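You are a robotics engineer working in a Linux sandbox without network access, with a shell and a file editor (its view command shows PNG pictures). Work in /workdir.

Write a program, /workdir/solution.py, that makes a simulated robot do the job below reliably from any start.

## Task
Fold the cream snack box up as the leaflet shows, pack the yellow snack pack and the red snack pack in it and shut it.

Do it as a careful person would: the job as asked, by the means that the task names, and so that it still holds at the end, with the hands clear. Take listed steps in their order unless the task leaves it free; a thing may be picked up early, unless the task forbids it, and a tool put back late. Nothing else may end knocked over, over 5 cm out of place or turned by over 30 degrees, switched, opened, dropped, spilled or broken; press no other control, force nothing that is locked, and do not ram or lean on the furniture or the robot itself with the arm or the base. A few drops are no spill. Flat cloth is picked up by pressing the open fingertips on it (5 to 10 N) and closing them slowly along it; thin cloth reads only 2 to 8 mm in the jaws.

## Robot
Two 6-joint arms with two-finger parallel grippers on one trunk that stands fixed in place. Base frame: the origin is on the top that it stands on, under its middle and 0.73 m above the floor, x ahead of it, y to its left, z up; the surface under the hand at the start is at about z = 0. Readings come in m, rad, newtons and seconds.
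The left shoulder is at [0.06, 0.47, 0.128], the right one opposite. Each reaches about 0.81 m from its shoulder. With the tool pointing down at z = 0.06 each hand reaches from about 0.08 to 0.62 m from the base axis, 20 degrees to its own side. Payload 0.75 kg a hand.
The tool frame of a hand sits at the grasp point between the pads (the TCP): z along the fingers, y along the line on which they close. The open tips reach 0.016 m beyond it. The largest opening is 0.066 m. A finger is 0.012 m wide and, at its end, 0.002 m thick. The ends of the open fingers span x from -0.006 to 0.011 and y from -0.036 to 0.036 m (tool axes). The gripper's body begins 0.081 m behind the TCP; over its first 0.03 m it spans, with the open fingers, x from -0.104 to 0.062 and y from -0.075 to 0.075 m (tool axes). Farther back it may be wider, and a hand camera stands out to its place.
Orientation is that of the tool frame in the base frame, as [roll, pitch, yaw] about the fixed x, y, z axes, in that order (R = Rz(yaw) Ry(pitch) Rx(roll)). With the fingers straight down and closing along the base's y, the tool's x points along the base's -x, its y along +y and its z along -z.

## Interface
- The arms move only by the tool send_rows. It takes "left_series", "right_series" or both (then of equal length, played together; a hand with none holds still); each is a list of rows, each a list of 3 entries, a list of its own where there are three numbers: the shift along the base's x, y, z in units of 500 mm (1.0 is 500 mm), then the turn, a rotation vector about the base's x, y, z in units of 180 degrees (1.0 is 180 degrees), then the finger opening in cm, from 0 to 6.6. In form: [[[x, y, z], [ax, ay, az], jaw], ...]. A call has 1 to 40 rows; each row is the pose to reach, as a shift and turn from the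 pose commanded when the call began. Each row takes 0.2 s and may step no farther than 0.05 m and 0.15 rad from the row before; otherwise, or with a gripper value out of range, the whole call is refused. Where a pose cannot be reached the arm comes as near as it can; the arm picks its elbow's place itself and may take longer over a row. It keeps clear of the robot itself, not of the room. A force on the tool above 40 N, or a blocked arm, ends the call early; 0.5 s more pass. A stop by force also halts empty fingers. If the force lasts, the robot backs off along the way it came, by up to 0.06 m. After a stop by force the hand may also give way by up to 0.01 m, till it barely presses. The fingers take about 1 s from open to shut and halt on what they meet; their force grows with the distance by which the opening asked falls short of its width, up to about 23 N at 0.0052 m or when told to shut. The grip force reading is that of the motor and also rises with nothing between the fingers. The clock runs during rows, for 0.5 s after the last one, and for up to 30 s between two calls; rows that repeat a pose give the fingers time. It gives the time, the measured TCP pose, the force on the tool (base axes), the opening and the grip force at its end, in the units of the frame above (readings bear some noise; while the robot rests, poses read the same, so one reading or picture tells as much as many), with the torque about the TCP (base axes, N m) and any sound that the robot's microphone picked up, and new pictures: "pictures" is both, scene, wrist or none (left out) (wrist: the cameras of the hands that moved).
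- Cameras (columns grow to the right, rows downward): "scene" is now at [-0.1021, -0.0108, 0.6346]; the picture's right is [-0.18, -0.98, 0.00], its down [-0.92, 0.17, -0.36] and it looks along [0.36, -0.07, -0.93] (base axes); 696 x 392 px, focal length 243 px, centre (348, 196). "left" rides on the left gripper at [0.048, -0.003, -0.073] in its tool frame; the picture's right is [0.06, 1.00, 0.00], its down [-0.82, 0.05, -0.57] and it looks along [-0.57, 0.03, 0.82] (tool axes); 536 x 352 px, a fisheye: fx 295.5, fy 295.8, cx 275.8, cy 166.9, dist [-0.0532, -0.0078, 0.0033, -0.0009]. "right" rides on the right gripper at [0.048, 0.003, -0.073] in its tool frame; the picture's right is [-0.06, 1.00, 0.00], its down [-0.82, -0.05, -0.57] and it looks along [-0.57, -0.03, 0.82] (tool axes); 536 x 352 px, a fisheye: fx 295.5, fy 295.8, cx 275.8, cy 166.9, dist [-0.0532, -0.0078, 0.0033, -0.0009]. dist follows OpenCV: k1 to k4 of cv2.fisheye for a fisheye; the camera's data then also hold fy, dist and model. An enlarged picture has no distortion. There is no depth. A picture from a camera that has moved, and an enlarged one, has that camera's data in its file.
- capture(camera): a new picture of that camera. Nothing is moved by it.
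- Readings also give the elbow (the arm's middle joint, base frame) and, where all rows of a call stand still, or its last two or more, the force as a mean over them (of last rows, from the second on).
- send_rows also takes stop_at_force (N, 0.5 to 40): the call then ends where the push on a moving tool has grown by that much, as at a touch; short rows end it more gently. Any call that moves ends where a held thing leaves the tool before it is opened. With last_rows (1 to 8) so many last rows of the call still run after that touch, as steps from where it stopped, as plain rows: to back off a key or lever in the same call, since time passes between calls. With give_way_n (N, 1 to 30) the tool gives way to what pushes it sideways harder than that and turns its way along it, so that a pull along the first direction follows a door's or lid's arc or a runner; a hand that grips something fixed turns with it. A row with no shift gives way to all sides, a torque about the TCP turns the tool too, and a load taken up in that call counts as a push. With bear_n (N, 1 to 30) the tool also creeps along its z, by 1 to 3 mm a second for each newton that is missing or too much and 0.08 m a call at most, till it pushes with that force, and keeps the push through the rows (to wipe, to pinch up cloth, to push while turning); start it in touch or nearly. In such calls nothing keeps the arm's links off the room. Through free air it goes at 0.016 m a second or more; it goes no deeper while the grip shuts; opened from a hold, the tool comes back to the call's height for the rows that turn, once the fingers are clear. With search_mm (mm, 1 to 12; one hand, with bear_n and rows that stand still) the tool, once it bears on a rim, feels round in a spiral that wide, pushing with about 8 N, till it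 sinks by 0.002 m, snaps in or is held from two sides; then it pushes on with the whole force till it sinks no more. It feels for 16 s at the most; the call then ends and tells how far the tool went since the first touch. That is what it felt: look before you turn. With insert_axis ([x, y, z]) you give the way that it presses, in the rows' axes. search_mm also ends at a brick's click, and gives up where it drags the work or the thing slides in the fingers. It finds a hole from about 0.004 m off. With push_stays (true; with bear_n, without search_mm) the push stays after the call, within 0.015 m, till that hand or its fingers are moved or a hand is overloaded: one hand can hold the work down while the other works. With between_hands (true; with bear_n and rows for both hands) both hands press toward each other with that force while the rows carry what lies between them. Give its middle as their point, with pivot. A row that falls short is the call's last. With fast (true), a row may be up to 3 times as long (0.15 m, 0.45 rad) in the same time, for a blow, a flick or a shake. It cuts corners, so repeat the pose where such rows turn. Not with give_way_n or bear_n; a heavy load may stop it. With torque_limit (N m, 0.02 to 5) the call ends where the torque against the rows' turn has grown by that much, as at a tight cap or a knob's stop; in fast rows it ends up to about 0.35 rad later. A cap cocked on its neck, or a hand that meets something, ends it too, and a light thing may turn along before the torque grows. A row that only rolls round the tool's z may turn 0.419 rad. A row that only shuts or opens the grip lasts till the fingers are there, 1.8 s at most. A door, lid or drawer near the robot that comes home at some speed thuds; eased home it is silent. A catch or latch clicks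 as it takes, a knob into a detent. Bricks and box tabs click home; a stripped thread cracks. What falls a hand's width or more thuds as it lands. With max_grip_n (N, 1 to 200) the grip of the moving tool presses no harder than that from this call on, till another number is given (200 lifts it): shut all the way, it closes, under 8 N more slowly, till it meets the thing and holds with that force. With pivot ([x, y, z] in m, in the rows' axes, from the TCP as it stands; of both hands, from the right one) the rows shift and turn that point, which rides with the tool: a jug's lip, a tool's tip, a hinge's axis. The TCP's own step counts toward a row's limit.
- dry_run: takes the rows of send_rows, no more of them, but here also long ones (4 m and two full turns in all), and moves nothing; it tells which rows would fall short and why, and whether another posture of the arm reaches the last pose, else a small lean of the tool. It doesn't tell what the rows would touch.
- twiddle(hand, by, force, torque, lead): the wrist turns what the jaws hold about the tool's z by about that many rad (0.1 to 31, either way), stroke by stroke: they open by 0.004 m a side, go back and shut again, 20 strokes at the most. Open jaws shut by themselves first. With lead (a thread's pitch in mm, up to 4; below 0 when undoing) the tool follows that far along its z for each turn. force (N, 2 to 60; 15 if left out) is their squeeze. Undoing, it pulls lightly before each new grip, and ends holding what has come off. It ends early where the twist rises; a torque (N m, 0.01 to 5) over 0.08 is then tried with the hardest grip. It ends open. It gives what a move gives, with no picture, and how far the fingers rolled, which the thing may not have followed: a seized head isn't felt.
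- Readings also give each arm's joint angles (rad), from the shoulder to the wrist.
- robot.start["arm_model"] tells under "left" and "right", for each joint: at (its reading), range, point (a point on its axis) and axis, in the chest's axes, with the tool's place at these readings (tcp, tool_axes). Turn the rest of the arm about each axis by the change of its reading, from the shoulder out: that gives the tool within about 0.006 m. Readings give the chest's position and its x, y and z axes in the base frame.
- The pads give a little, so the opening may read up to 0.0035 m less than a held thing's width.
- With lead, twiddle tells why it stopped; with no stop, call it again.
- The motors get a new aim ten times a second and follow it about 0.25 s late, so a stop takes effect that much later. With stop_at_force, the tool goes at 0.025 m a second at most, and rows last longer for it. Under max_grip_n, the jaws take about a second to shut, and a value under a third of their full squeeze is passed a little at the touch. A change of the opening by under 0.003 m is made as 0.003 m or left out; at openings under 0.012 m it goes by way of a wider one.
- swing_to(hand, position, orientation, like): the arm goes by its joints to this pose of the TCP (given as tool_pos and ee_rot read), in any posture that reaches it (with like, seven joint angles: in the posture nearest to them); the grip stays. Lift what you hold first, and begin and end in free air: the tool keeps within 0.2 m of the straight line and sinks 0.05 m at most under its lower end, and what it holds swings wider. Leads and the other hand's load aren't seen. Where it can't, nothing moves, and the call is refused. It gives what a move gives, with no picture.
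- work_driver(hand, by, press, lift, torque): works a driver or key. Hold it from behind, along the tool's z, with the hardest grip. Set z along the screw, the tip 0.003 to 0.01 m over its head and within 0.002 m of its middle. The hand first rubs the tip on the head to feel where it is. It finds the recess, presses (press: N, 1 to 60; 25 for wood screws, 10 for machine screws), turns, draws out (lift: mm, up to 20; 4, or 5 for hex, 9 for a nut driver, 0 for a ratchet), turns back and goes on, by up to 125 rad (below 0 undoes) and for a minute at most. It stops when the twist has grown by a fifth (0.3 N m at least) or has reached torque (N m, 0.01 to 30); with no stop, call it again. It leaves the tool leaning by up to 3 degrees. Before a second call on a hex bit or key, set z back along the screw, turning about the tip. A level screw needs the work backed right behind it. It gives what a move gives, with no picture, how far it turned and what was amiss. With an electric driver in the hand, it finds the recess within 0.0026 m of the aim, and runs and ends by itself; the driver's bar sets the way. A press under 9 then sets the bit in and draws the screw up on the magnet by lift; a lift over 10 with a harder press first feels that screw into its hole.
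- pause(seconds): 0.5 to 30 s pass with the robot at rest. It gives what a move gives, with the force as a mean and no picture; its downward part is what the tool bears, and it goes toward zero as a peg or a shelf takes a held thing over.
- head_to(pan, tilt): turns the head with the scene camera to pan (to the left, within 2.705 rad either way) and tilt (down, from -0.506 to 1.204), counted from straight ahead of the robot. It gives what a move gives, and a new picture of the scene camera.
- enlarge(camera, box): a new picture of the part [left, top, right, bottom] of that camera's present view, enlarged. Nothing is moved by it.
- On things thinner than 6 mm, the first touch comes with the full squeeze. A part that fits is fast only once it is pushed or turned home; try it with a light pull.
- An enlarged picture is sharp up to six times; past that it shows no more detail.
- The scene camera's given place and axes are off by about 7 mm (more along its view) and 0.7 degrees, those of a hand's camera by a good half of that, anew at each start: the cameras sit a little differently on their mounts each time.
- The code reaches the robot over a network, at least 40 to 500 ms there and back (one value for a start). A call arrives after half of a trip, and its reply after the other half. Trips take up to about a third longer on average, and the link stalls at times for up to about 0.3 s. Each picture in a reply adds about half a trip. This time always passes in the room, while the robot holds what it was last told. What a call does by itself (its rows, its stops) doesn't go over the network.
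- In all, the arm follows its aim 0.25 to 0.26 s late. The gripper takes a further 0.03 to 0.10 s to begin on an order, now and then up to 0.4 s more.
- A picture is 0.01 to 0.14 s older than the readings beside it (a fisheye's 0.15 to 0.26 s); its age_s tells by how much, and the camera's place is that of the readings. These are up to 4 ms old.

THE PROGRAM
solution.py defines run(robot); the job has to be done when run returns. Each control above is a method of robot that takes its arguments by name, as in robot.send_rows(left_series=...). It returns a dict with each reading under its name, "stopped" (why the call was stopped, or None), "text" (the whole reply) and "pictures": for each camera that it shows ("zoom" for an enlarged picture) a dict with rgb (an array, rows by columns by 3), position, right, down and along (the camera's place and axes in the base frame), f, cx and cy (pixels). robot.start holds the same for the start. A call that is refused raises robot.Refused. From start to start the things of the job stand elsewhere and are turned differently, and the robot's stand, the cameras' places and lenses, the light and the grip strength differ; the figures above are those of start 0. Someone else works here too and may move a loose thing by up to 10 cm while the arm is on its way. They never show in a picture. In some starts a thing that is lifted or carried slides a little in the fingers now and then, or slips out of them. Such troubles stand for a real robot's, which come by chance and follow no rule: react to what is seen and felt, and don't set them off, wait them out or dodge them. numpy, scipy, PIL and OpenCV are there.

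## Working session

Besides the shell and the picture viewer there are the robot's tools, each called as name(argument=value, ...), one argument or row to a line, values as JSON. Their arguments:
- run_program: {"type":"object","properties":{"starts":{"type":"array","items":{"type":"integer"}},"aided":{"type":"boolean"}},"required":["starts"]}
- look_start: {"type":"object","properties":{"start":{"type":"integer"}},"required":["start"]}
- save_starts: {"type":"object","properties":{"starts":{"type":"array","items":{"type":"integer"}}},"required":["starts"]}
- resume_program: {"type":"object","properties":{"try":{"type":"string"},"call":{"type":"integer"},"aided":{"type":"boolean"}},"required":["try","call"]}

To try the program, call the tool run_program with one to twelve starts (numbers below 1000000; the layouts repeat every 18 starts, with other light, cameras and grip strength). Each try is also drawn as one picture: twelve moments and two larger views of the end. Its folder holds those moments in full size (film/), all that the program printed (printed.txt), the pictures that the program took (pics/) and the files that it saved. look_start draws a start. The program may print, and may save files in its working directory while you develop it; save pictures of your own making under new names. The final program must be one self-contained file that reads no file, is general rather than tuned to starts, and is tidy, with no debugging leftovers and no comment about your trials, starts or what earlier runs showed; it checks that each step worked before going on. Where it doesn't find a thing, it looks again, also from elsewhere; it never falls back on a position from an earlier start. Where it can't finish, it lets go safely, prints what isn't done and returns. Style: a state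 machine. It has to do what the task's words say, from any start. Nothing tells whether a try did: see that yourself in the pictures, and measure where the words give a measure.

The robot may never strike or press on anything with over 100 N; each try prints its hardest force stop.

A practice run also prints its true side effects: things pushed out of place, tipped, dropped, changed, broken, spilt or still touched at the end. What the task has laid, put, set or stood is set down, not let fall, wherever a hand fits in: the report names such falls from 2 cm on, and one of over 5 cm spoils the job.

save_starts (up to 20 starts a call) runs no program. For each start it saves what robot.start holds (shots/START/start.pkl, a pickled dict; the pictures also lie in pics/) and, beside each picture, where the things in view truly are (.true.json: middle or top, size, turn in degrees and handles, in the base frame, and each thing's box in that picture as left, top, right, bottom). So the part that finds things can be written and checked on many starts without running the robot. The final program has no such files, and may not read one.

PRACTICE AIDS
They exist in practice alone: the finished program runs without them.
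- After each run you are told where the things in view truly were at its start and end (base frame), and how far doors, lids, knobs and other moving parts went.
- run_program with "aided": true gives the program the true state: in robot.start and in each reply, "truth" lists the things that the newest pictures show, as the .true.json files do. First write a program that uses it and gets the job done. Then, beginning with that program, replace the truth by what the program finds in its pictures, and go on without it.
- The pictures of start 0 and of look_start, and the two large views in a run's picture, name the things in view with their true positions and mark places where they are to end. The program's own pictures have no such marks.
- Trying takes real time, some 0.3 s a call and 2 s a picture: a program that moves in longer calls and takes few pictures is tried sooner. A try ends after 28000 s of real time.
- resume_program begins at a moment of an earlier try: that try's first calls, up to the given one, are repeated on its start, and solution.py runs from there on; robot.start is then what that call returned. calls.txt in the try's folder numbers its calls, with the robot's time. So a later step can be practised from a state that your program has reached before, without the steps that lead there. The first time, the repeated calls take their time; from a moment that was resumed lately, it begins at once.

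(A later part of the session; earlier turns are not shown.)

View /workdir/pics/ends.png

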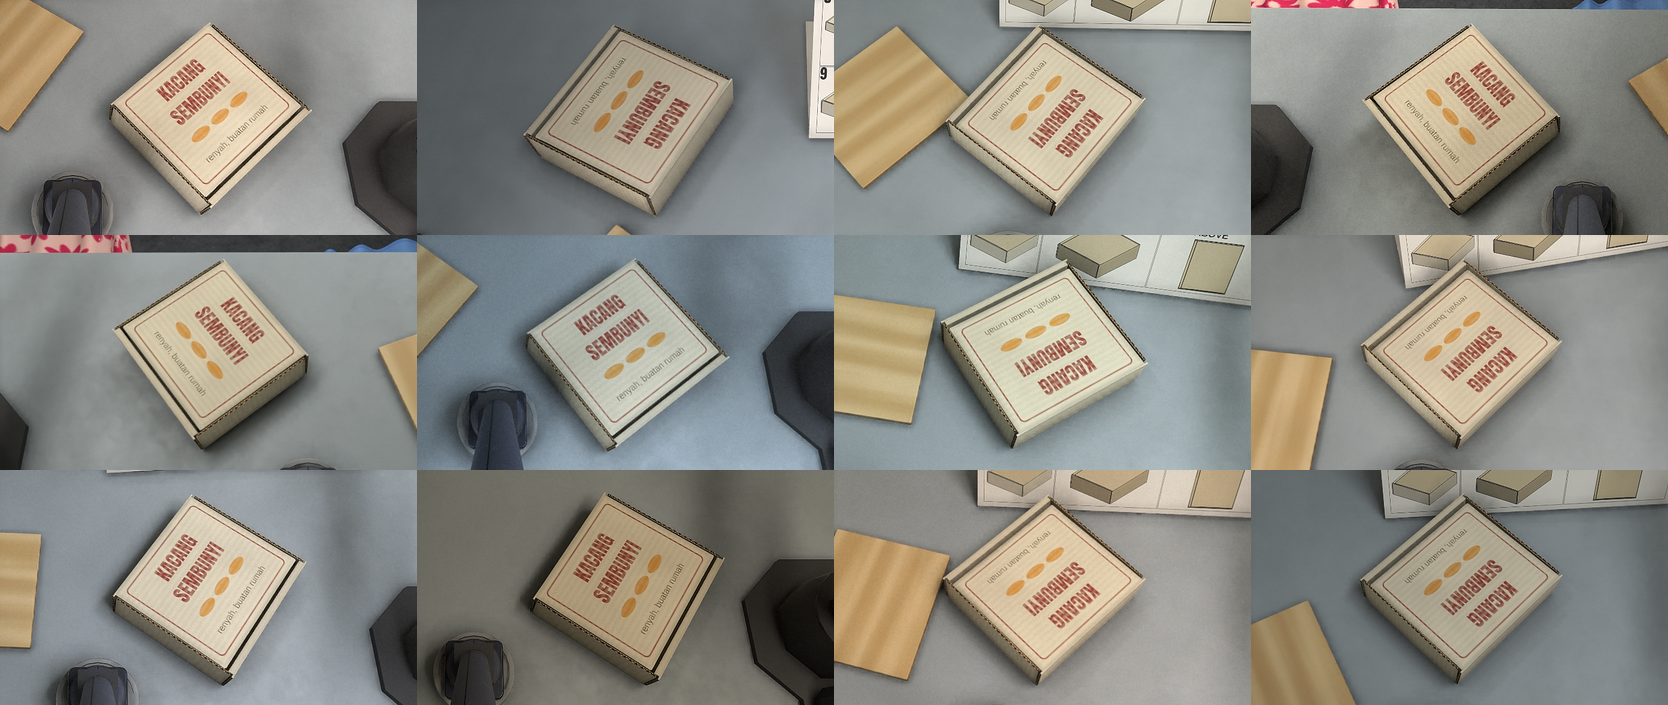

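run_program(
  starts=[209,213,229,220,230,235],
)

```text
start 209: the program ran to its end; ended at 1850 s after 719 calls; force stops 0; side effects: none; picture: runs/100_start209/film.png
truly, at the start (base frame, m): cream snack box middle [0.09, -0.181, 0.002], turned 164.0 degrees; yellow snack pack middle [0.193, 0.211, 0.02], turned -93.0 degrees; cream snack box inside top [0.09, -0.183, 0.003], turned 164.0 degrees; red snack pack middle [0.191, 0.117, 0.02], turned -89.0 degrees; cream snack box left front ear middle [0.235, -0.104, 0.002], turned to -0.0 degrees (shut 90.0, open 0.0); box leaflet middle [0.474, -0.171, 0.133], turned -95.0 degrees; cream snack box inner wall middle [0.135, -0.018, 0.002], turned to -0.0 degrees (shut 90.0, open 0.0); cream snack box wall top middle [0.128, -0.045, 0.002], turned to -0.0 degrees (shut 90.0, open 0.0); cream snack box left back ear middle [0.175, -0.321, 0.002], turned to 0.0 degrees (shut 90.0, open 0.0); cream snack box left side middle [0.205, -0.213, 0.002], turned to 0.0 degrees (shut 90.0, open 0.0); cream snack box front wall middle [0.12, -0.073, 0.002], turned to -0.0 degrees (shut 90.0, open 0.0); small board middle [0.192, 0.164, 0.005], turned -91.0 degrees; cream snack box left lid wing middle [0.136, -0.425, 0.002], turned to 0.0 degrees (shut 90.0, open 0.0); cream snack box back wall middle [0.06, -0.289, 0.002], turned to -0.0 degrees (shut 90.0, open 0.0); cream snack box right front ear middle [0.005, -0.041, 0.002], turned to -0.0 degrees (shut 90.0, open 0.0); cream snack box lid middle [0.031, -0.392, 0.002], turned to -0.0 degrees (shut 90.0, open 0.0)
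truly, at the end (base frame, m): cream snack box middle [0.151, -0.15, 0.002], turned -39.0 degrees; yellow snack pack middle [0.131, -0.117, 0.014], turned -40.0 degrees; cream snack box inside top [0.152, -0.149, 0.003], turned -39.0 degrees; red snack pack middle [0.187, -0.165, 0.014], turned -41.0 degrees; box leaflet middle [0.474, -0.171, 0.133], turned -95.0 degrees; cream snack box right side middle [0.224, -0.21, 0.027], turned to 90.2 degrees (shut 90.0, open 0.0); cream snack box right lid wing middle [0.222, -0.203, 0.032], turned to 93.2 degrees (shut 90.0, open 0.0); cream snack box right front ear middle [0.148, -0.256, 0.027], turned to 89.6 degrees (shut 90.0, open 0.0)
truly, parts that move: cream snack box left front ear turns from 90 (shut) to 0 (open) degrees: -0 at the start, -31.7 to 150.3 on the way, 89.6 at the end; cream snack box inner wall turns from 90 (shut) to 0 (open) degrees: -0 at the start, -0 to 111.5 on the way, 84.4 at the end; cream snack box wall top turns from 90 (shut) to 0 (open) degrees: -0 at the start, -0.1 to 97.5 on the way, 94.8 at the end; cream snack box left back ear turns from 90 (shut) to 0 (open) degrees: 0 at the start, -31.7 to 150.4 on the way, 89.5 at the end; cream snack box left side turns from 90 (shut) to 0 (open) degrees: 0 at the start, 0 to 147.6 on the way, 91.1 at the end; cream snack box front wall turns from 90 (shut) to 0 (open) degrees: -0 at the start, -0.1 to 90.5 on the way, 89.5 at the end; cream snack box left lid wing turns from 90 (shut) to 0 (open) degrees: 0 at the start, 0 to 159.1 on the way, 94 at the end; cream snack box back wall turns from 90 (shut) to 0 (open) degrees: -0 at the start, -2 to 90.5 on the way, 87.6 at the end
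The box is folded, packed and shut.

start 213: the program ran to its end; ended at 1702 s after 787 calls; force stops 0; side effects: none; picture: runs/100_start213/film.png
truly, at the start (base frame, m): cream snack box middle [0.115, -0.211, 0.002], turned 162.0 degrees; yellow snack pack middle [0.204, 0.141, 0.02], turned -58.0 degrees; cream snack box inside top [0.114, -0.213, 0.003], turned 162.0 degrees; red snack pack middle [0.256, 0.062, 0.02], turned -54.0 degrees; cream snack box left back ear middle [0.193, -0.355, 0.002], turned to 0.0 degrees (shut 90.0, open 0.0); cream snack box left side middle [0.228, -0.249, 0.002], turned to 0.0 degrees (shut 90.0, open 0.0); cream snack box left lid wing middle [0.148, -0.457, 0.002], turned to 0.0 degrees (shut 90.0, open 0.0); cream snack box back wall middle [0.079, -0.318, 0.002], turned to -0.0 degrees (shut 90.0, open 0.0); cream snack box lid middle [0.046, -0.42, 0.002], turned to 0.0 degrees (shut 90.0, open 0.0); cream snack box left front ear middle [0.264, -0.142, 0.002], turned to -0.0 degrees (shut 90.0, open 0.0); box leaflet middle [0.492, -0.193, 0.133], turned -85.0 degrees; cream snack box front wall middle [0.15, -0.105, 0.002], turned to -0.0 degrees (shut 90.0, open 0.0); cream snack box right back ear middle [-0.034, -0.28, 0.002], turned to 0.0 degrees (shut 90.0, open 0.0); cream snack box wall top middle [0.159, -0.078, 0.002], turned to -0.0 degrees (shut 90.0, open 0.0); cream snack box right lid wing middle [-0.059, -0.388, 0.002], turned to 0.0 degrees (shut 90.0, open 0.0); cream snack box right side middle [0.001, -0.174, 0.002], turned to 0.0 degrees (shut 90.0, open 0.0)
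truly, at the end (base frame, m): yellow snack pack middle [0.072, -0.154, 0.014], turned -48.0 degrees; red snack pack middle [0.118, -0.204, 0.014], turned -46.0 degrees; box leaflet middle [0.492, -0.193, 0.133], turned -85.0 degrees; cream snack box right side middle [0.15, -0.256, 0.027], turned to 89.8 degrees (shut 90.0, open 0.0); cream snack box right lid wing middle [0.149, -0.249, 0.032], turned to 90.6 degrees (shut 90.0, open 0.0)
truly, parts that move: cream snack box left back ear turns from 90 (shut) to 0 (open) degrees: 0 at the start, -48.4 to 164.5 on the way, 89.5 at the end; cream snack box left side turns from 90 (shut) to 0 (open) degrees: 0 at the start, 0 to 151.7 on the way, 90.9 at the end; cream snack box left lid wing turns from 90 (shut) to 0 (open) degrees: 0 at the start, 0 to 159.8 on the way, 93.2 at the end; cream snack box back wall turns from 90 (shut) to 0 (open) degrees: -0 at the start, -2.1 to 90.5 on the way, 87.6 at the end; cream snack box lid turns from 90 (shut) to 0 (open) degrees: 0 at the start, -1.8 to 92.8 on the way, 92.8 at the end; cream snack box left front ear turns from 90 (shut) to 0 (open) degrees: -0 at the start, -48.4 to 154.4 on the way, 89.6 at the end; cream snack box front wall turns from 90 (shut) to 0 (open) degrees: -0 at the start, -0.1 to 90.6 on the way, 89.5 at the end; cream snack box right back ear turns from 90 (shut) to 0 (open) degrees: 0 at the start, -68.1 to 147.8 on the way, 89.7 at the end
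While folding the wings in: a pose was out of reach
While packing the snack packs: stopped in row 6 (right hand): the held thing left the tool; the commanded pose is now the measured one
The box is folded, packed and shut.

start 229: the program ran to its end; ended at 1922 s after 790 calls; force stops 0; side effects: none; picture: runs/100_start229/film.png
truly, at the start (base frame, m): cream snack box middle [0.095, -0.253, 0.002], turned -168.0 degrees; yellow snack pack middle [0.159, 0.133, 0.02], turned 54.0 degrees; cream snack box inside top [0.095, -0.255, 0.003], turned -168.0 degrees; red snack pack middle [0.211, 0.211, 0.02], turned 58.0 degrees; box leaflet middle [0.381, -0.262, 0.133], turned -90.0 degrees; cream snack box left lid wing middle [0.247, -0.449, 0.002], turned to 0.0 degrees (shut 90.0, open 0.0); cream snack box left back ear middle [0.234, -0.338, 0.002], turned to 0.0 degrees (shut 90.0, open 0.0); cream snack box left side middle [0.212, -0.229, 0.002], turned to 0.0 degrees (shut 90.0, open 0.0); cream snack box lid middle [0.139, -0.468, 0.002], turned to 0.0 degrees (shut 90.0, open 0.0); cream snack box back wall middle [0.117, -0.363, 0.002], turned to -0.0 degrees (shut 90.0, open 0.0); cream snack box lid flap middle [0.16, -0.568, 0.002], turned to 0.0 degrees (shut 90.0, open 0.0); cream snack box left front ear middle [0.189, -0.119, 0.002], turned to -0.0 degrees (shut 90.0, open 0.0); small board middle [0.185, 0.172, 0.005], turned 56.0 degrees; cream snack box right back ear middle [0.0, -0.387, 0.002], turned to 0.0 degrees (shut 90.0, open 0.0)
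truly, at the end (base frame, m): cream snack box middle [0.165, -0.12, 0.002], turned 114.0 degrees; yellow snack pack middle [0.137, -0.093, 0.014], turned 116.0 degrees; cream snack box inside top [0.163, -0.12, 0.003], turned 114.0 degrees; red snack pack middle [0.176, -0.157, 0.014], turned -65.0 degrees; box leaflet middle [0.381, -0.262, 0.133], turned -90.0 degrees; cream snack box left side middle [0.203, -0.206, 0.027], turned to 89.6 degrees (shut 90.0, open 0.0); cream snack box left lid wing middle [0.197, -0.202, 0.033], turned to 92.2 degrees (shut 90.0, open 0.0)
truly, parts that move: cream snack box left lid wing turns from 90 (shut) to 0 (open) degrees: 0 at the start, 0 to 159.8 on the way, 92.2 at the end; cream snack box left back ear turns from 90 (shut) to 0 (open) degrees: 0 at the start, -45.6 to 149.2 on the way, 89.4 at the end; cream snack box left side turns from 90 (shut) to 0 (open) degrees: 0 at the start, 0 to 150.9 on the way, 89.6 at the end; cream snack box lid turns from 90 (shut) to 0 (open) degrees: 0 at the start, -1.4 to 92.5 on the way, 92.5 at the end; cream snack box back wall turns from 90 (shut) to 0 (open) degrees: -0 at the start, -2.1 to 90.5 on the way, 87.5 at the end; cream snack box lid flap turns from 90 (shut) to 0 (open) degrees: 0 at the start, 0 to 117.6 on the way, 87.2 at the end; cream snack box left front ear turns from 90 (shut) to 0 (open) degrees: -0 at the start, -45.6 to 157.6 on the way, 89.6 at the end; cream snack box right back ear turns from 90 (shut) to 0 (open) degrees: 0 at the start, -46.7 to 149.9 on the way, 89.5 at the end
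The box is folded, packed and shut.

start 220: the program ran to its end; ended at 1733 s after 770 calls; force stops 0; side effects: none; picture: runs/100_start220/film.png
truly, at the start (base frame, m): cream snack box middle [0.031, -0.185, 0.002], turned 145.0 degrees; yellow snack pack middle [0.014, 0.284, 0.02], turned -63.0 degrees; cream snack box inside top [0.03, -0.187, 0.003], turned 145.0 degrees; red snack pack middle [0.06, 0.202, 0.02], turned -59.0 degrees; box leaflet middle [0.409, -0.081, 0.133], turned -87.0 degrees; cream snack box inner wall middle [0.129, -0.047, 0.002], turned to -0.0 degrees (shut 90.0, open 0.0); cream snack box wall top middle [0.113, -0.07, 0.002], turned to -0.0 degrees (shut 90.0, open 0.0); cream snack box left front ear middle [0.194, -0.163, 0.002], turned to -0.0 degrees (shut 90.0, open 0.0); cream snack box front wall middle [0.096, -0.094, 0.002], turned to -0.0 degrees (shut 90.0, open 0.0); cream snack box left side middle [0.129, -0.255, 0.002], turned to -0.0 degrees (shut 90.0, open 0.0); cream snack box left back ear middle [0.065, -0.346, 0.002], turned to 0.0 degrees (shut 90.0, open 0.0); small board middle [0.037, 0.243, 0.005], turned -61.0 degrees; cream snack box right side middle [-0.066, -0.116, 0.002], turned to 0.0 degrees (shut 90.0, open 0.0)
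truly, at the end (base frame, m): cream snack box middle [0.173, 0.072, 0.002], turned -177.0 degrees; yellow snack pack middle [0.209, 0.062, 0.014], turned -177.0 degrees; cream snack box inside top [0.173, 0.07, 0.003], turned -177.0 degrees; red snack pack middle [0.14, 0.062, 0.014], turned -176.0 degrees
truly, parts that move: cream snack box inner wall turns from 90 (shut) to 0 (open) degrees: -0 at the start, -0 to 111.1 on the way, 91.3 at the end; cream snack box wall top turns from 90 (shut) to 0 (open) degrees: -0 at the start, -0.1 to 97.2 on the way, 87.9 at the end; cream snack box left front ear turns from 90 (shut) to 0 (open) degrees: -0 at the start, -40.1 to 159.5 on the way, 89.6 at the end; cream snack box front wall turns from 90 (shut) to 0 (open) degrees: -0 at the start, -0.1 to 90.6 on the way, 89.4 at the end; cream snack box left side turns from 90 (shut) to 0 (open) degrees: -0 at the start, -0 to 149.6 on the way, 90.4 at the end; cream snack box left back ear turns from 90 (shut) to 0 (open) degrees: 0 at the start, -40 to 148.2 on the way, 89.5 at the end; cream snack box right side turns from 90 (shut) to 0 (open) degrees: 0 at the start, 0 to 151.8 on the way, 89.9 at the end; cream snack box back wall turns from 90 (shut) to 0 (open) degrees: -0 at the start, -2 to 90.5 on the way, 87.6 at the end
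The box is folded, packed and shut.

start 230: the program ran to its end; ended at 2325 s after 956 calls; force stops 1, the hardest at 40 N; side effects: none; picture: runs/100_start230/film.png
truly, at the start (base frame, m): cream snack box middle [0.188, 0.069, 0.002], turned -7.0 degrees; yellow snack pack middle [0.157, -0.205, 0.02], turned -82.0 degrees; cream snack box inside top [0.188, 0.071, 0.003], turned -7.0 degrees; red snack pack middle [0.174, -0.298, 0.02], turned -78.0 degrees; cream snack box right side middle [0.307, 0.054, 0.002], turned to 0.0 degrees (shut 90.0, open 0.0); cream snack box right front ear middle [0.292, -0.058, 0.002], turned to -0.0 degrees (shut 90.0, open 0.0); cream snack box front wall middle [0.174, -0.042, 0.002], turned to -0.0 degrees (shut 90.0, open 0.0); cream snack box wall top middle [0.17, -0.071, 0.002], turned to -0.0 degrees (shut 90.0, open 0.0); cream snack box right back ear middle [0.32, 0.165, 0.002], turned to 0.0 degrees (shut 90.0, open 0.0); cream snack box inner wall middle [0.167, -0.099, 0.002], turned to -0.0 degrees (shut 90.0, open 0.0); cream snack box back wall middle [0.202, 0.18, 0.002], turned to -0.0 degrees (shut 90.0, open 0.0); cream snack box left side middle [0.069, 0.084, 0.002], turned to 0.0 degrees (shut 90.0, open 0.0); cream snack box left front ear middle [0.055, -0.028, 0.002], turned to -0.0 degrees (shut 90.0, open 0.0); small board middle [0.165, -0.252, 0.005], turned -80.0 degrees; cream snack box right lid wing middle [0.324, 0.276, 0.002], turned to 0.0 degrees (shut 90.0, open 0.0); cream snack box left back ear middle [0.083, 0.195, 0.002], turned to 0.0 degrees (shut 90.0, open 0.0)
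truly, at the end (base frame, m): cream snack box middle [0.144, 0.155, 0.002], turned -142.0 degrees; yellow snack pack middle [0.124, 0.123, 0.014], turned -141.0 degrees; cream snack box inside top [0.145, 0.153, 0.003], turned -142.0 degrees; red snack pack middle [0.18, 0.17, 0.014], turned -141.0 degrees; cream snack box left side middle [0.218, 0.213, 0.027], turned to 89.8 degrees (shut 90.0, open 0.0); cream snack box left lid wing middle [0.217, 0.207, 0.032], turned to 90.1 degrees (shut 90.0, open 0.0); cream snack box left front ear middle [0.143, 0.26, 0.027], turned to 89.6 degrees (shut 90.0, open 0.0); small board middle [0.165, -0.252, 0.005], turned -80.0 degrees
truly, parts that move: cream snack box right side turns from 90 (shut) to 0 (open) degrees: 0 at the start, 0 to 150.6 on the way, 91.3 at the end; cream snack box right front ear turns from 90 (shut) to 0 (open) degrees: -0 at the start, -44.6 to 154.3 on the way, 89.6 at the end; cream snack box front wall turns from 90 (shut) to 0 (open) degrees: -0 at the start, -0.1 to 90.6 on the way, 89.5 at the end; cream snack box wall top turns from 90 (shut) to 0 (open) degrees: -0 at the start, -0 to 97.4 on the way, 94.8 at the end; cream snack box right back ear turns from 90 (shut) to 0 (open) degrees: 0 at the start, -44.5 to 158.9 on the way, 89.8 at the end; cream snack box inner wall turns from 90 (shut) to 0 (open) degrees: -0 at the start, -0 to 110.2 on the way, 84.4 at the end; cream snack box back wall turns from 90 (shut) to 0 (open) degrees: -0 at the start, -2.4 to 90.5 on the way, 87.6 at the end; cream snack box left side turns from 90 (shut) to 0 (open) degrees: 0 at the start, 0 to 146.8 on the way, 89.8 at the end
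While raising the sides: stopped in row 4 (right hand): the force on the tool passed its limit at 40 N (the readings are from after the stop); the commanded pose is now the measured one
The box is folded, packed and shut.

start 235: the program ran to its end; ended at 1440 s after 653 calls; force stops 11, the hardest at 56 N; side effects: none; picture: runs/100_start235/film.png
truly, at the start (base frame, m): cream snack box middle [0.104, -0.172, 0.002], turned 162.0 degrees; yellow snack pack middle [0.176, 0.221, 0.02], turned 107.0 degrees; cream snack box inside top [0.104, -0.174, 0.003], turned 162.0 degrees; red snack pack middle [0.145, 0.31, 0.02], turned 111.0 degrees; box leaflet middle [0.481, -0.107, 0.133], turned -100.0 degrees; cream snack box left front ear middle [0.253, -0.102, 0.002], turned to -0.0 degrees (shut 90.0, open 0.0); cream snack box left side middle [0.218, -0.209, 0.002], turned to 0.0 degrees (shut 90.0, open 0.0); cream snack box front wall middle [0.139, -0.066, 0.002], turned to -0.0 degrees (shut 90.0, open 0.0); cream snack box wall top middle [0.148, -0.038, 0.002], turned to -0.0 degrees (shut 90.0, open 0.0); cream snack box inner wall middle [0.157, -0.011, 0.002], turned to -0.0 degrees (shut 90.0, open 0.0); cream snack box left back ear middle [0.184, -0.316, 0.002], turned to 0.0 degrees (shut 90.0, open 0.0); small board middle [0.161, 0.266, 0.005], turned 109.0 degrees; cream snack box back wall middle [0.07, -0.279, 0.002], turned to -0.0 degrees (shut 90.0, open 0.0); cream snack box right front ear middle [0.025, -0.029, 0.002], turned to -0.0 degrees (shut 90.0, open 0.0); cream snack box right side middle [-0.009, -0.136, 0.002], turned to 0.0 degrees (shut 90.0, open 0.0); cream snack box left lid wing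 middle [0.14, -0.418, 0.002], turned to 0.0 degrees (shut 90.0, open 0.0)
truly, at the end (base frame, m): cream snack box middle [0.237, -0.009, 0.002], turned 171.0 degrees; yellow snack pack middle [0.176, 0.221, 0.02], turned 107.0 degrees; cream snack box inside top [0.237, -0.011, 0.003], turned 171.0 degrees; red snack pack middle [0.145, 0.31, 0.02], turned 111.0 degrees; cream snack box left lid wing middle [0.31, -0.246, 0.002], turned to 0.0 degrees (shut 90.0, open 0.0); cream snack box lid flap middle [0.187, -0.327, 0.002], turned to 0.0 degrees (shut 90.0, open 0.0); small board middle [0.161, 0.266, 0.005], turned 109.0 degrees; cream snack box lid middle [0.203, -0.226, 0.002], turned to -0.0 degrees (shut 90.0, open 0.0); box leaflet middle [0.481, -0.107, 0.133], turned -100.0 degrees
truly, parts that move: cream snack box left front ear turns from 90 (shut) to 0 (open) degrees: -0 at the start, -38 to 151.7 on the way, 88.7 at the end; cream snack box left side turns from 90 (shut) to 0 (open) degrees: 0 at the start, 0 to 148.9 on the way, 89.3 at the end; cream snack box front wall turns from 90 (shut) to 0 (open) degrees: -0 at the start, -0.1 to 90.9 on the way, 52.4 at the end; cream snack box wall top turns from 90 (shut) to 0 (open) degrees: -0 at the start, -0 to 96.9 on the way, 37 at the end; cream snack box inner wall turns from 90 (shut) to 0 (open) degrees: -0 at the start, -0 to 132.9 on the way, 77.7 at the end; cream snack box left back ear turns from 90 (shut) to 0 (open) degrees: 0 at the start, -37.9 to 148.1 on the way, 84.3 at the end; cream snack box back wall turns from 90 (shut) to 0 (open) degrees: -0 at the start, -2 to 1.2 on the way, 0 at the end; cream snack box right front ear turns from 90 (shut) to 0 (open) degrees: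 -0 at the start, -36.7 to 152.2 on the way, 88.9 at the end
While rolling the front wall in: stopped in row 12 (right hand): the force on the tool passed its limit at 41 N (the readings are from after the stop); the commanded pose is now the measured one
While rolling the front wall in: stopped in row 14 (left hand): the force on the tool passed its limit at 42 N (the readings are from after the stop); the commanded pose is now the measured one
While rolling the front wall in: stopped in row 13 (left hand): the force on the tool passed its limit at 40 N (the readings are from after the stop); the commanded pose is now the measured one
While rolling the front wall in: stopped in row 1 (left hand): the force on the tool passed its limit at 45 N (the readings are from after the stop); the commanded pose is now the measured one
While rolling the front wall in: stopped in row 14 (left hand): the force on the tool passed its limit at 41 N (the readings are from after the stop); the commanded pose is now the measured one
While rolling the front wall in: stopped in row 1 (left hand): the force on the tool passed its limit at 47 N (the readings are from after the stop); the commanded pose is now the measured one
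While rolling the front wall in: stopped in row 1 (left hand): the force on the tool passed its limit at 48 N (the readings are from after the stop); the commanded pose is now the measured one
While rolling the front wall in: stopped in row 12 (left hand): the force on the tool passed its limit at 40 N (the readings are from after the stop); the commanded pose is now the measured one
While rolling the front wall in: stopped in row 11 (left hand): the force on the tool passed its limit at 40 N (the readings are from after the stop); the commanded pose is now the measured one
While rolling the front wall in: stopped in row 10 (left hand): the force on the tool passed its limit at 41 N (the readings are from after the stop); the commanded pose is now the measured one
While rolling the front wall in: stopped in row 1 (left hand): the force on the tool passed its limit at 56 N (the readings are from after the stop); the commanded pose is now the measured one
Stopped, as it went wrong too often. Not done: rolling the front wall in; raising the back wall; folding the wings in; folding the flap in; packing the snack packs; shutting the lid; seeing that the lid stays shut
```

View /workdir/runs/100_start235/film.png

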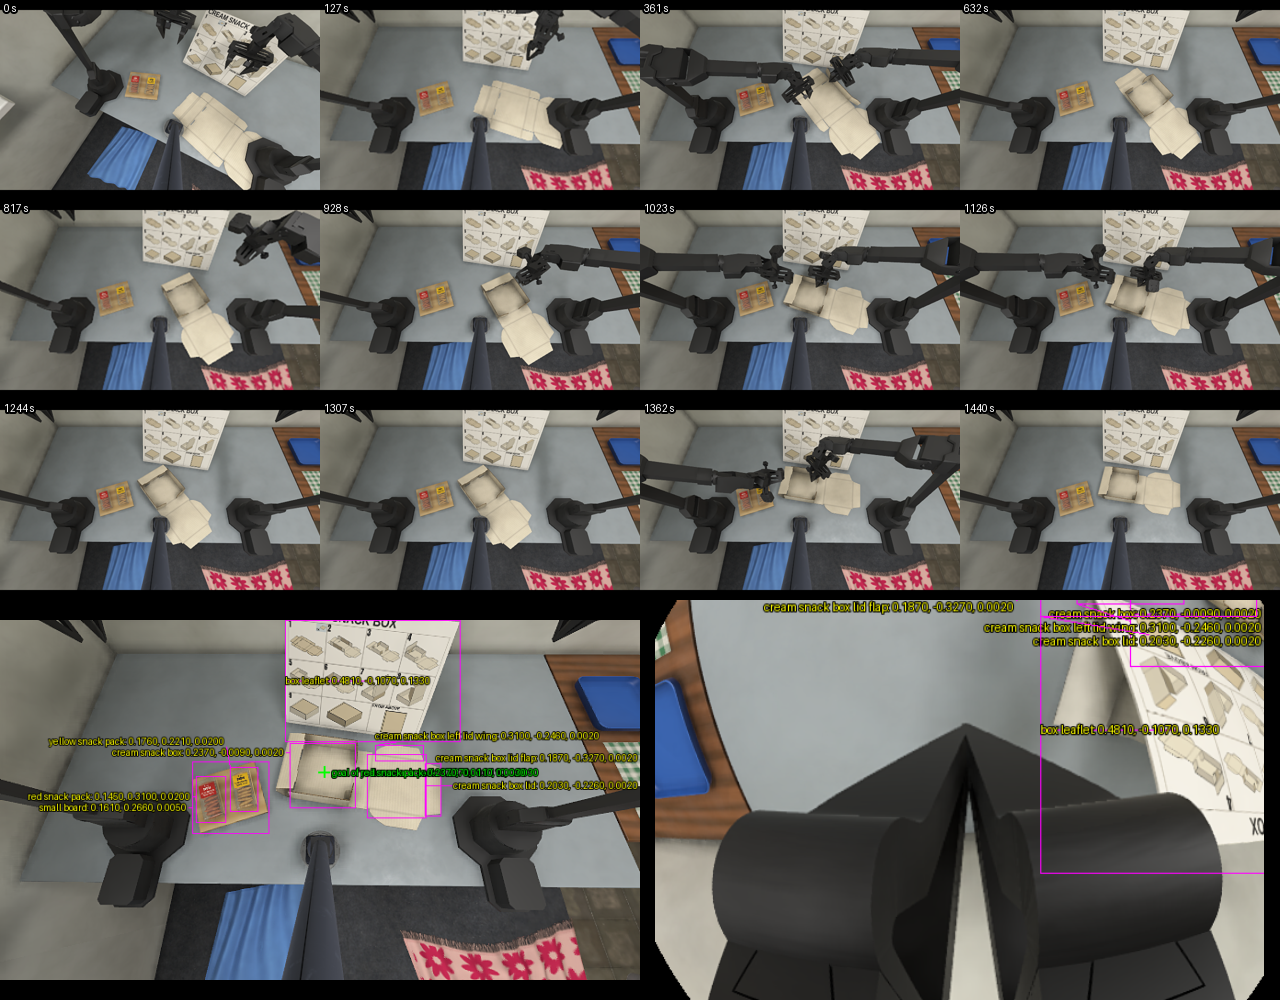

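```bash
cd /workdir && cat src/g_fold.py && head -5 runs/100_start235/calls.txt && grep -n -i "stop" runs/100_start235/calls.txt | head -30
```

```text
# ---------------------------------------------------------------- folding the tray

HOOK, WIDE = .05, .064
COUNTER = .4  # the part of a push that the holding hand pushes back


def rests_at(peak):
    """The angle to which a crease springs back."""
    return .63 * (peak - 14)


def walls(box):
    return [name for name in ('left side', 'right side') if box.angles[name] > 75] + ['front wall'] * bool(latched(box))


class Raise(Step):
    """Carry the free edge of a row of panels up and over through the key angles, with one finger of the open hand.

    The finger pushes across the last panel with a force that `pushes` gives by the whole bend, and at first
    `edgewise` too, so that friction takes a low edge along. With `jam` it goes on where ears are in the way.
    """

    def __init__(self, world, names, keys, expected, pushes, edgewise, leans, hold=3, short=0., jam=0, step=5):
        super().__init__(world)
        self.names, self.expected, self.boxes = names, expected, self.through(names, keys, step)
        self.pushes, self.edgewise, self.hold, self.short, self.jam = pushes, edgewise, hold, short, jam
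        last, (x, y) = names[-1], PANELS[names[-1]][2]
        self.outward, boxes = self.box.R @ [x, y, 0], spread_over(self.boxes, 4)
        forces = [self.force(box) for box in boxes[:-1]] + [boxes[-1][last].inner * max(jam, *pushes[1])]
        tools = astride(self.outward, leans, leans[0], weight=3 if self.box.bend(names) < 3 else .2)  # a tilted finger slips off flat card
        strokes = [(along, [Key(box[last].at(along, box[last].high[1] - .01) + self.outward * (gap - HOOK / 2), box, force=force)
                            for box, gap, force in zip(boxes, (.02, .008, .004, 0), forces)], *tools)
                   for along in ((0,) if names == FRONT else (-.04, 0, .04))]
        spots = (np.array([15, -15, -45]) * x, (-45, 0, 45)) if x else ((-35, 0, 35), np.array([30, -10, -50]) * y)
        self.roles = self.held(Role(strokes, HOOK, family(names[0])), *spots, (0, -10 * y), push=self.outward * edgewise * COUNTER)

    def jointly(self, along, spot):
        """A hard push whose line misses the holding finger turns the box instead of lifting the edge."""
        lever = np.cross(self.outward, self.box[self.names[-1]].at(along, 0) - self.box.at(*spot))[2]
        return .7 * (lever / .045) ** 2 * (self.edgewise > 20)

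    def force(self, box):
        panel, bend = box[self.names[-1]], box.bend(self.names)
        return (panel.inner * np.interp(bend, *self.pushes) * np.interp(bend - self.box.bend(self.names), (0, 20), (.25, 1))
                - panel.out * np.interp(bend, (25, 45, 100), (self.edgewise, min(self.edgewise, 11), 0)))

    def play(self, lead, hold):
        pusher, outward, edge, last = lead.arm, self.outward, self.box[self.names[-1]], self.boxes[-1]
        tip, rise = finger(lead.R, HOOK, outward), np.zeros(3)
        first = np.clip(edge.at(0, edge.high[1] - self.short, -CARD / 2)[2], 0, 16 * MM)

        def way(box, load=1.):
            depth = np.interp(box.bend(self.names), (45, 75), (first, 16 * MM))
            return Way(behind_edge(box[self.names[-1]], lead.label, tip, outward, depth, self.short) + rise, force=self.force(box) * load)

        def push(ways):
            self.rig.move({pusher: ways, hold.arm: [Way(force=-Z * HOLD_FORCE - way.force * [COUNTER, COUNTER, 0]) for way in ways]}, step=None)

        low = first < 14 * MM
        start = way(self.box).p + outward * (10 if low else 18) * MM
        self.take_up(hold, pusher, Way(start, lead.R, HOOK).raised())
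        if low:
            rise = Z * self.press(pusher, start * [1, 1, 0], 6, tip)
        else:
            pusher.go(start)
        push([Way(way(self.box).p + outward * gap, force=self.force(self.box) * part - Z * 4 * low)
              for gap, part in ((5 * MM, .3), (0, .8), (0, 1))])
        self.note('hooked', pusher)
        for part in np.array_split(self.boxes, 2):
            push([way(box) for box in part])
            self.note('raise', pusher)
        if self.jam:
            goal = way(last)
            pusher.go(force=unit(goal.force) * self.jam)
            for _ in range(10):
                if (pusher.pose()[0] - goal.p) @ unit(goal.force) > 2 * MM:
                    break
                self.rig.call('pause', seconds=.5)
            pusher.move([goal])
        self.rig.call('pause', seconds=self.hold)
        self.note('held', pusher)
        push([way(last.bent({name: last.angles[name] * part for name in self.names}), load) for part, load in np.linspace((1, .6), (.45, 0), 10)])
        self.leave(pusher, hold.arm)


class ByWall(Step):
    """A step in which one hand pinches a standing wall and takes the tray through a row of poses."""

    def pinching(self, boxes, penalty):
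        """The role of that hand; `penalty` gives the cost of pinching at a point."""
        box, strokes = self.box, []
        for name, along in itertools.product(walls(box), (0, -.045, .045)):
            label, lean = (name, (along, .032, .0034 * (name == 'front wall'))), 90 - box.angles[name]
            tools, costs = astride(unit(-box[name].inner * [1, 1, 0]), (lean,), lean)
            strokes.append((label, self.keys(label, boxes), tools, costs + penalty(box[name].at(*label[1]), along)))
        touched = walls(box) + (['left front ear', 'right front ear'] + FRONT) * bool(latched(box))
        return Role(strokes, .02, touched)

    def keys(self, label, boxes):
        name, grip = label
        return [Key(box[name].at(*grip), box, box.move('floor')[0] @ self.box.R.T) for box in boxes]

    def ways(self, lead, boxes):
        return [Way(key.p, key.turn @ lead.R) for key in self.keys(lead.label, boxes)]

    def over(self, lead):
        grip, = self.ways(lead, [self.box])
        return Way(grip.p, grip.R, .03)

    def pinch(self, lead):
        arm, grip = lead.arm, self.over(lead)
        arm.go(grip.p + Z * .025)
        arm.settle()
        arm.move([grip])
        arm.go(width=0.)
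        if not .5 * MM < arm.opening() < 16 * MM:
            raise Retry('the wall is not between the fingers')


class Tip(ByWall):
    """Start the fold of a wall that lies flat: hold it down and tip the tray up against it."""

    def __init__(self, world, name, angle):
        super().__init__(world)
        self.name, self.angle, self.expected = name, angle, {name: rests_at(angle - 4)}
        wall, y = self.box[name], 127 * PANELS[name][2][1]
        lead = self.pinching([self.box.tipped(name, t) for t in (0, 4, angle / 3, angle * 2 / 3, angle)] + [self.box.bent(self.expected)],
                             lambda p, _: (.07 / ((wall.origin - p) @ wall.out)) ** 4 / 2)
        self.roles = self.held(lead, (-25, 0, 25), (y,), (0, y), panels=family(name))

    def play(self, lead, hold):
        arm, rest = lead.arm, self.expected[self.name]

        def tip(start, end):
            angles = np.linspace(start, end, int(abs(end - start) / 3) + 2)[1:]
            arm.move(self.ways(lead, [self.box.tipped(self.name, t) for t in angles]), step=None, carrying=True)

        self.take_up(hold, arm, self.over(lead).raised())
        self.pinch(lead)
        tip(0, self.angle)
        self.rig.call('pause', seconds=2)
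        self.note('tipped', arm)
        tip(self.angle, rest)
        self.lift_off(hold.arm)
        tip(rest, 0)
        arm.go(width=.024)
        self.leave(arm)


class Ear(Step):
    """Carry an ear round its upright crease, pushing low with the pad of a finger so that the side stays as it stands."""

    def __init__(self, world, name, angle):
        super().__init__(world)
        self.name, self.angle, self.expected = name, angle, {name: rests_at(angle)}
        side, end, _ = name.split()
        self.outward, keys = unit(-self.box.bent({name: 0})[name].inner * [1, 1, 0]), []
        for t, gap in zip(np.linspace(self.box.angles[name], angle, 4), (.018, .008, .014, .02)):
            box, facing = self.box.bent({name: t}), self.facing(t)
            keys.append(Key(box[name].at(0, .042, -gap) * [1, 1, 0] + Z * .016 - facing @ self.outward * WIDE / 2, box, facing, box[name].inner * 4))
        tools, costs = astride(self.outward, (8, 16), 8, (-44, -32, -18, -10, 0, 10, 18, 32, 44))
        skids = crowding(.5 - tools[..., 2] @ self.box.bent({name: 0})[name].out, .35) * 2  # fingers that point at the ear's end slip off it
        self.roles = self.held(Role([(None, keys, tools, costs + skids)], WIDE, [name, f'{side} side']),
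                               np.array([20, -15, -50]) * SIDES[side], np.array([-40, 5, 50]) * (1 if end == 'front' else -1), weight=.05)

    def facing(self, angle):
        """The turn with which the hand follows the ear, as long as a push on its upper edge would wedge it fast."""
        return turn(Z, np.sign(self.box[self.name].along[2]) * np.clip(angle, -10, 55))

    def play(self, lead, hold):
        pusher, name, now = lead.arm, self.name, self.box.angles[self.name]

        def way(angle, force):
            panel, R = self.box.bent({name: angle})[name], self.facing(angle) @ lead.R
            tip, slant = finger(R, WIDE, self.facing(angle) @ self.outward), R[:, 2] @ panel.out / -R[2, 2]
            p = behind_face(panel, -np.sign(panel.along[2]) * 13 * MM, np.clip(.042 + .014 * slant, .03, .05), tip)
            return Way(p + Z * max(0, 11 * MM + sole(tip) - p[2]), R, WIDE, panel.inner * force)

        start = way(now, 0)
        start.p = start.p - self.box[name].inner * 12 * MM
        self.take_up(hold, pusher, start.raised())
        pusher.move([start])
        pusher.move([way(t, np.interp(t, (now, now + 20, self.angle + 1), (0, 1.5, 4.5))) for t in np.linspace(now, self.angle, 24)], step=None)
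        self.rig.call('pause', seconds=5)
        self.note('held', pusher)
        pusher.move([way(t, 0) for t in np.linspace(self.angle, 60, 10)], step=None)
        self.leave(pusher, hold.arm)


class Roll(Step):
    """Push the inner wall over with one finger, catch the front wall with the other, and pinch and rock till the tabs click."""

    expected, sprung_back = LATCHED, dict(zip(FRONT, (52, 55, 45)))

    def __init__(self, world):
        super().__init__(world)
        self.outward, now = -self.box.R @ Y, [0, self.box.angles['wall top'], self.box.angles['inner wall']]
        self.boxes = self.through(FRONT, np.maximum([(91, 20, 18), (90, 75, 20), (90, 90, 30), (90, 90, 62)], now), 8)
        self.leans = [turn(self.box.R @ X, np.interp(box.bend(FRONT), (185, 212, 240), (18, 0, -17))) for box in self.boxes]
        keys = [Key(box['inner wall'].at(0, .032, -.004) + lean @ self.outward * half, box, lean)
                for box, lean, half in zip(spread_over(self.boxes, 4), spread_over(self.leans, 4), (.042, .028, .022, .016))]
        keys.append(Key(self.box.at(0, -83, 14), self.box.bent(self.expected), turn(self.box.R @ X, -10)))
        self.roles = self.held(Role([(None, keys, *astride(self.outward))], .04, FRONT + ['left front ear', 'right front ear', 'floor']),
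                               (-40, 0, 40), (20, 55), (0, 40))

    def straddle(self, lead, hold):
        """Roll the wall over till it stands between the fingers."""
        pusher, upright, outward, ways = lead.arm, lead.R, self.outward, []
        for box, lean in zip(self.boxes, self.leans):
            R, inner, bend, width = lean @ upright, box['inner wall'], box.bend(FRONT), .056
            reach = np.interp(bend, (190, 240), (.035, .041))
            for _ in range(3 if bend > 170 else 0):
                p = behind_face(inner, 0, reach, finger(R, width, -outward))
                width -= short_of(box['front wall'], p, finger(R, width, outward))
            width = min(.056, width + np.interp(bend, (170, 200), (.016, 0)))
            force = inner.inner * np.interp(bend, (90, 140, 185, 205), (1, 6, 7, 0)) - Z * np.interp(bend, (185, 205, 245), (0, 8, 11))
            ways.append(Way(behind_face(inner, 0, reach, finger(R, width, -outward)), R, width, force))
        start = ways[0].p + outward * 12 * MM
        self.take_up(hold, pusher, Way(start, ways[0].R, .056).raised())
        pusher.go(start)
        pusher.move(ways, step=None)
        self.world.box = self.box.bent(self.sprung_back)
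        self.note('roll', pusher)
        pusher.settle()
        pusher.bias = np.zeros(6)
        pusher.go(pusher.pose()[0], force=-Z * 3)

    def play(self, lead, hold):
        pusher, upright, due = lead.arm, lead.R, self.rig.clicks + 1
        self.world.clicks_due = due
        self.straddle(lead, hold)
        pusher.go(width=0.)
        self.rig.call('pause', seconds=1)
        self.note('pinch', pusher)
        for lean in 10, 15, 18:
            if self.rig.clicks < due:
                pusher.go(pusher.pose()[0] + self.outward * 2 * MM, upright, force=-Z * 3)
                pusher.go(pusher.pose()[0], force=-Z * 12)
                pusher.go(pusher.pose()[0], turn(self.box.R @ X, -lean) @ upright, force=-Z * 10)
                self.note('rocked', pusher)
        pusher.go(force=np.zeros(3), width=.06 if self.rig.clicks < due else .03)
        self.lift_off(pusher)  # while the box is still held, as a wall that springs open clings to the fingers
        self.leave(hold.arm)


class Seat(Roll):
    """Pinch and rock a rolled wall once more, whose tabs stand on the rims of their slots."""

    def straddle(self, lead, hold):
        grip = Way(self.box.at(0, -83, 20), lead.R, .03)
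        self.take_up(hold, lead.arm, grip.raised())
        lead.arm.move([grip])
        lead.arm.settle()
        self.world.box = self.box.bent(self.sprung_back)
1 4.0 s send_rows
2 4.9 s swing_to
3 5.8 s swing_to
4 7.2 s head_to
5 10.3 s head_to
```

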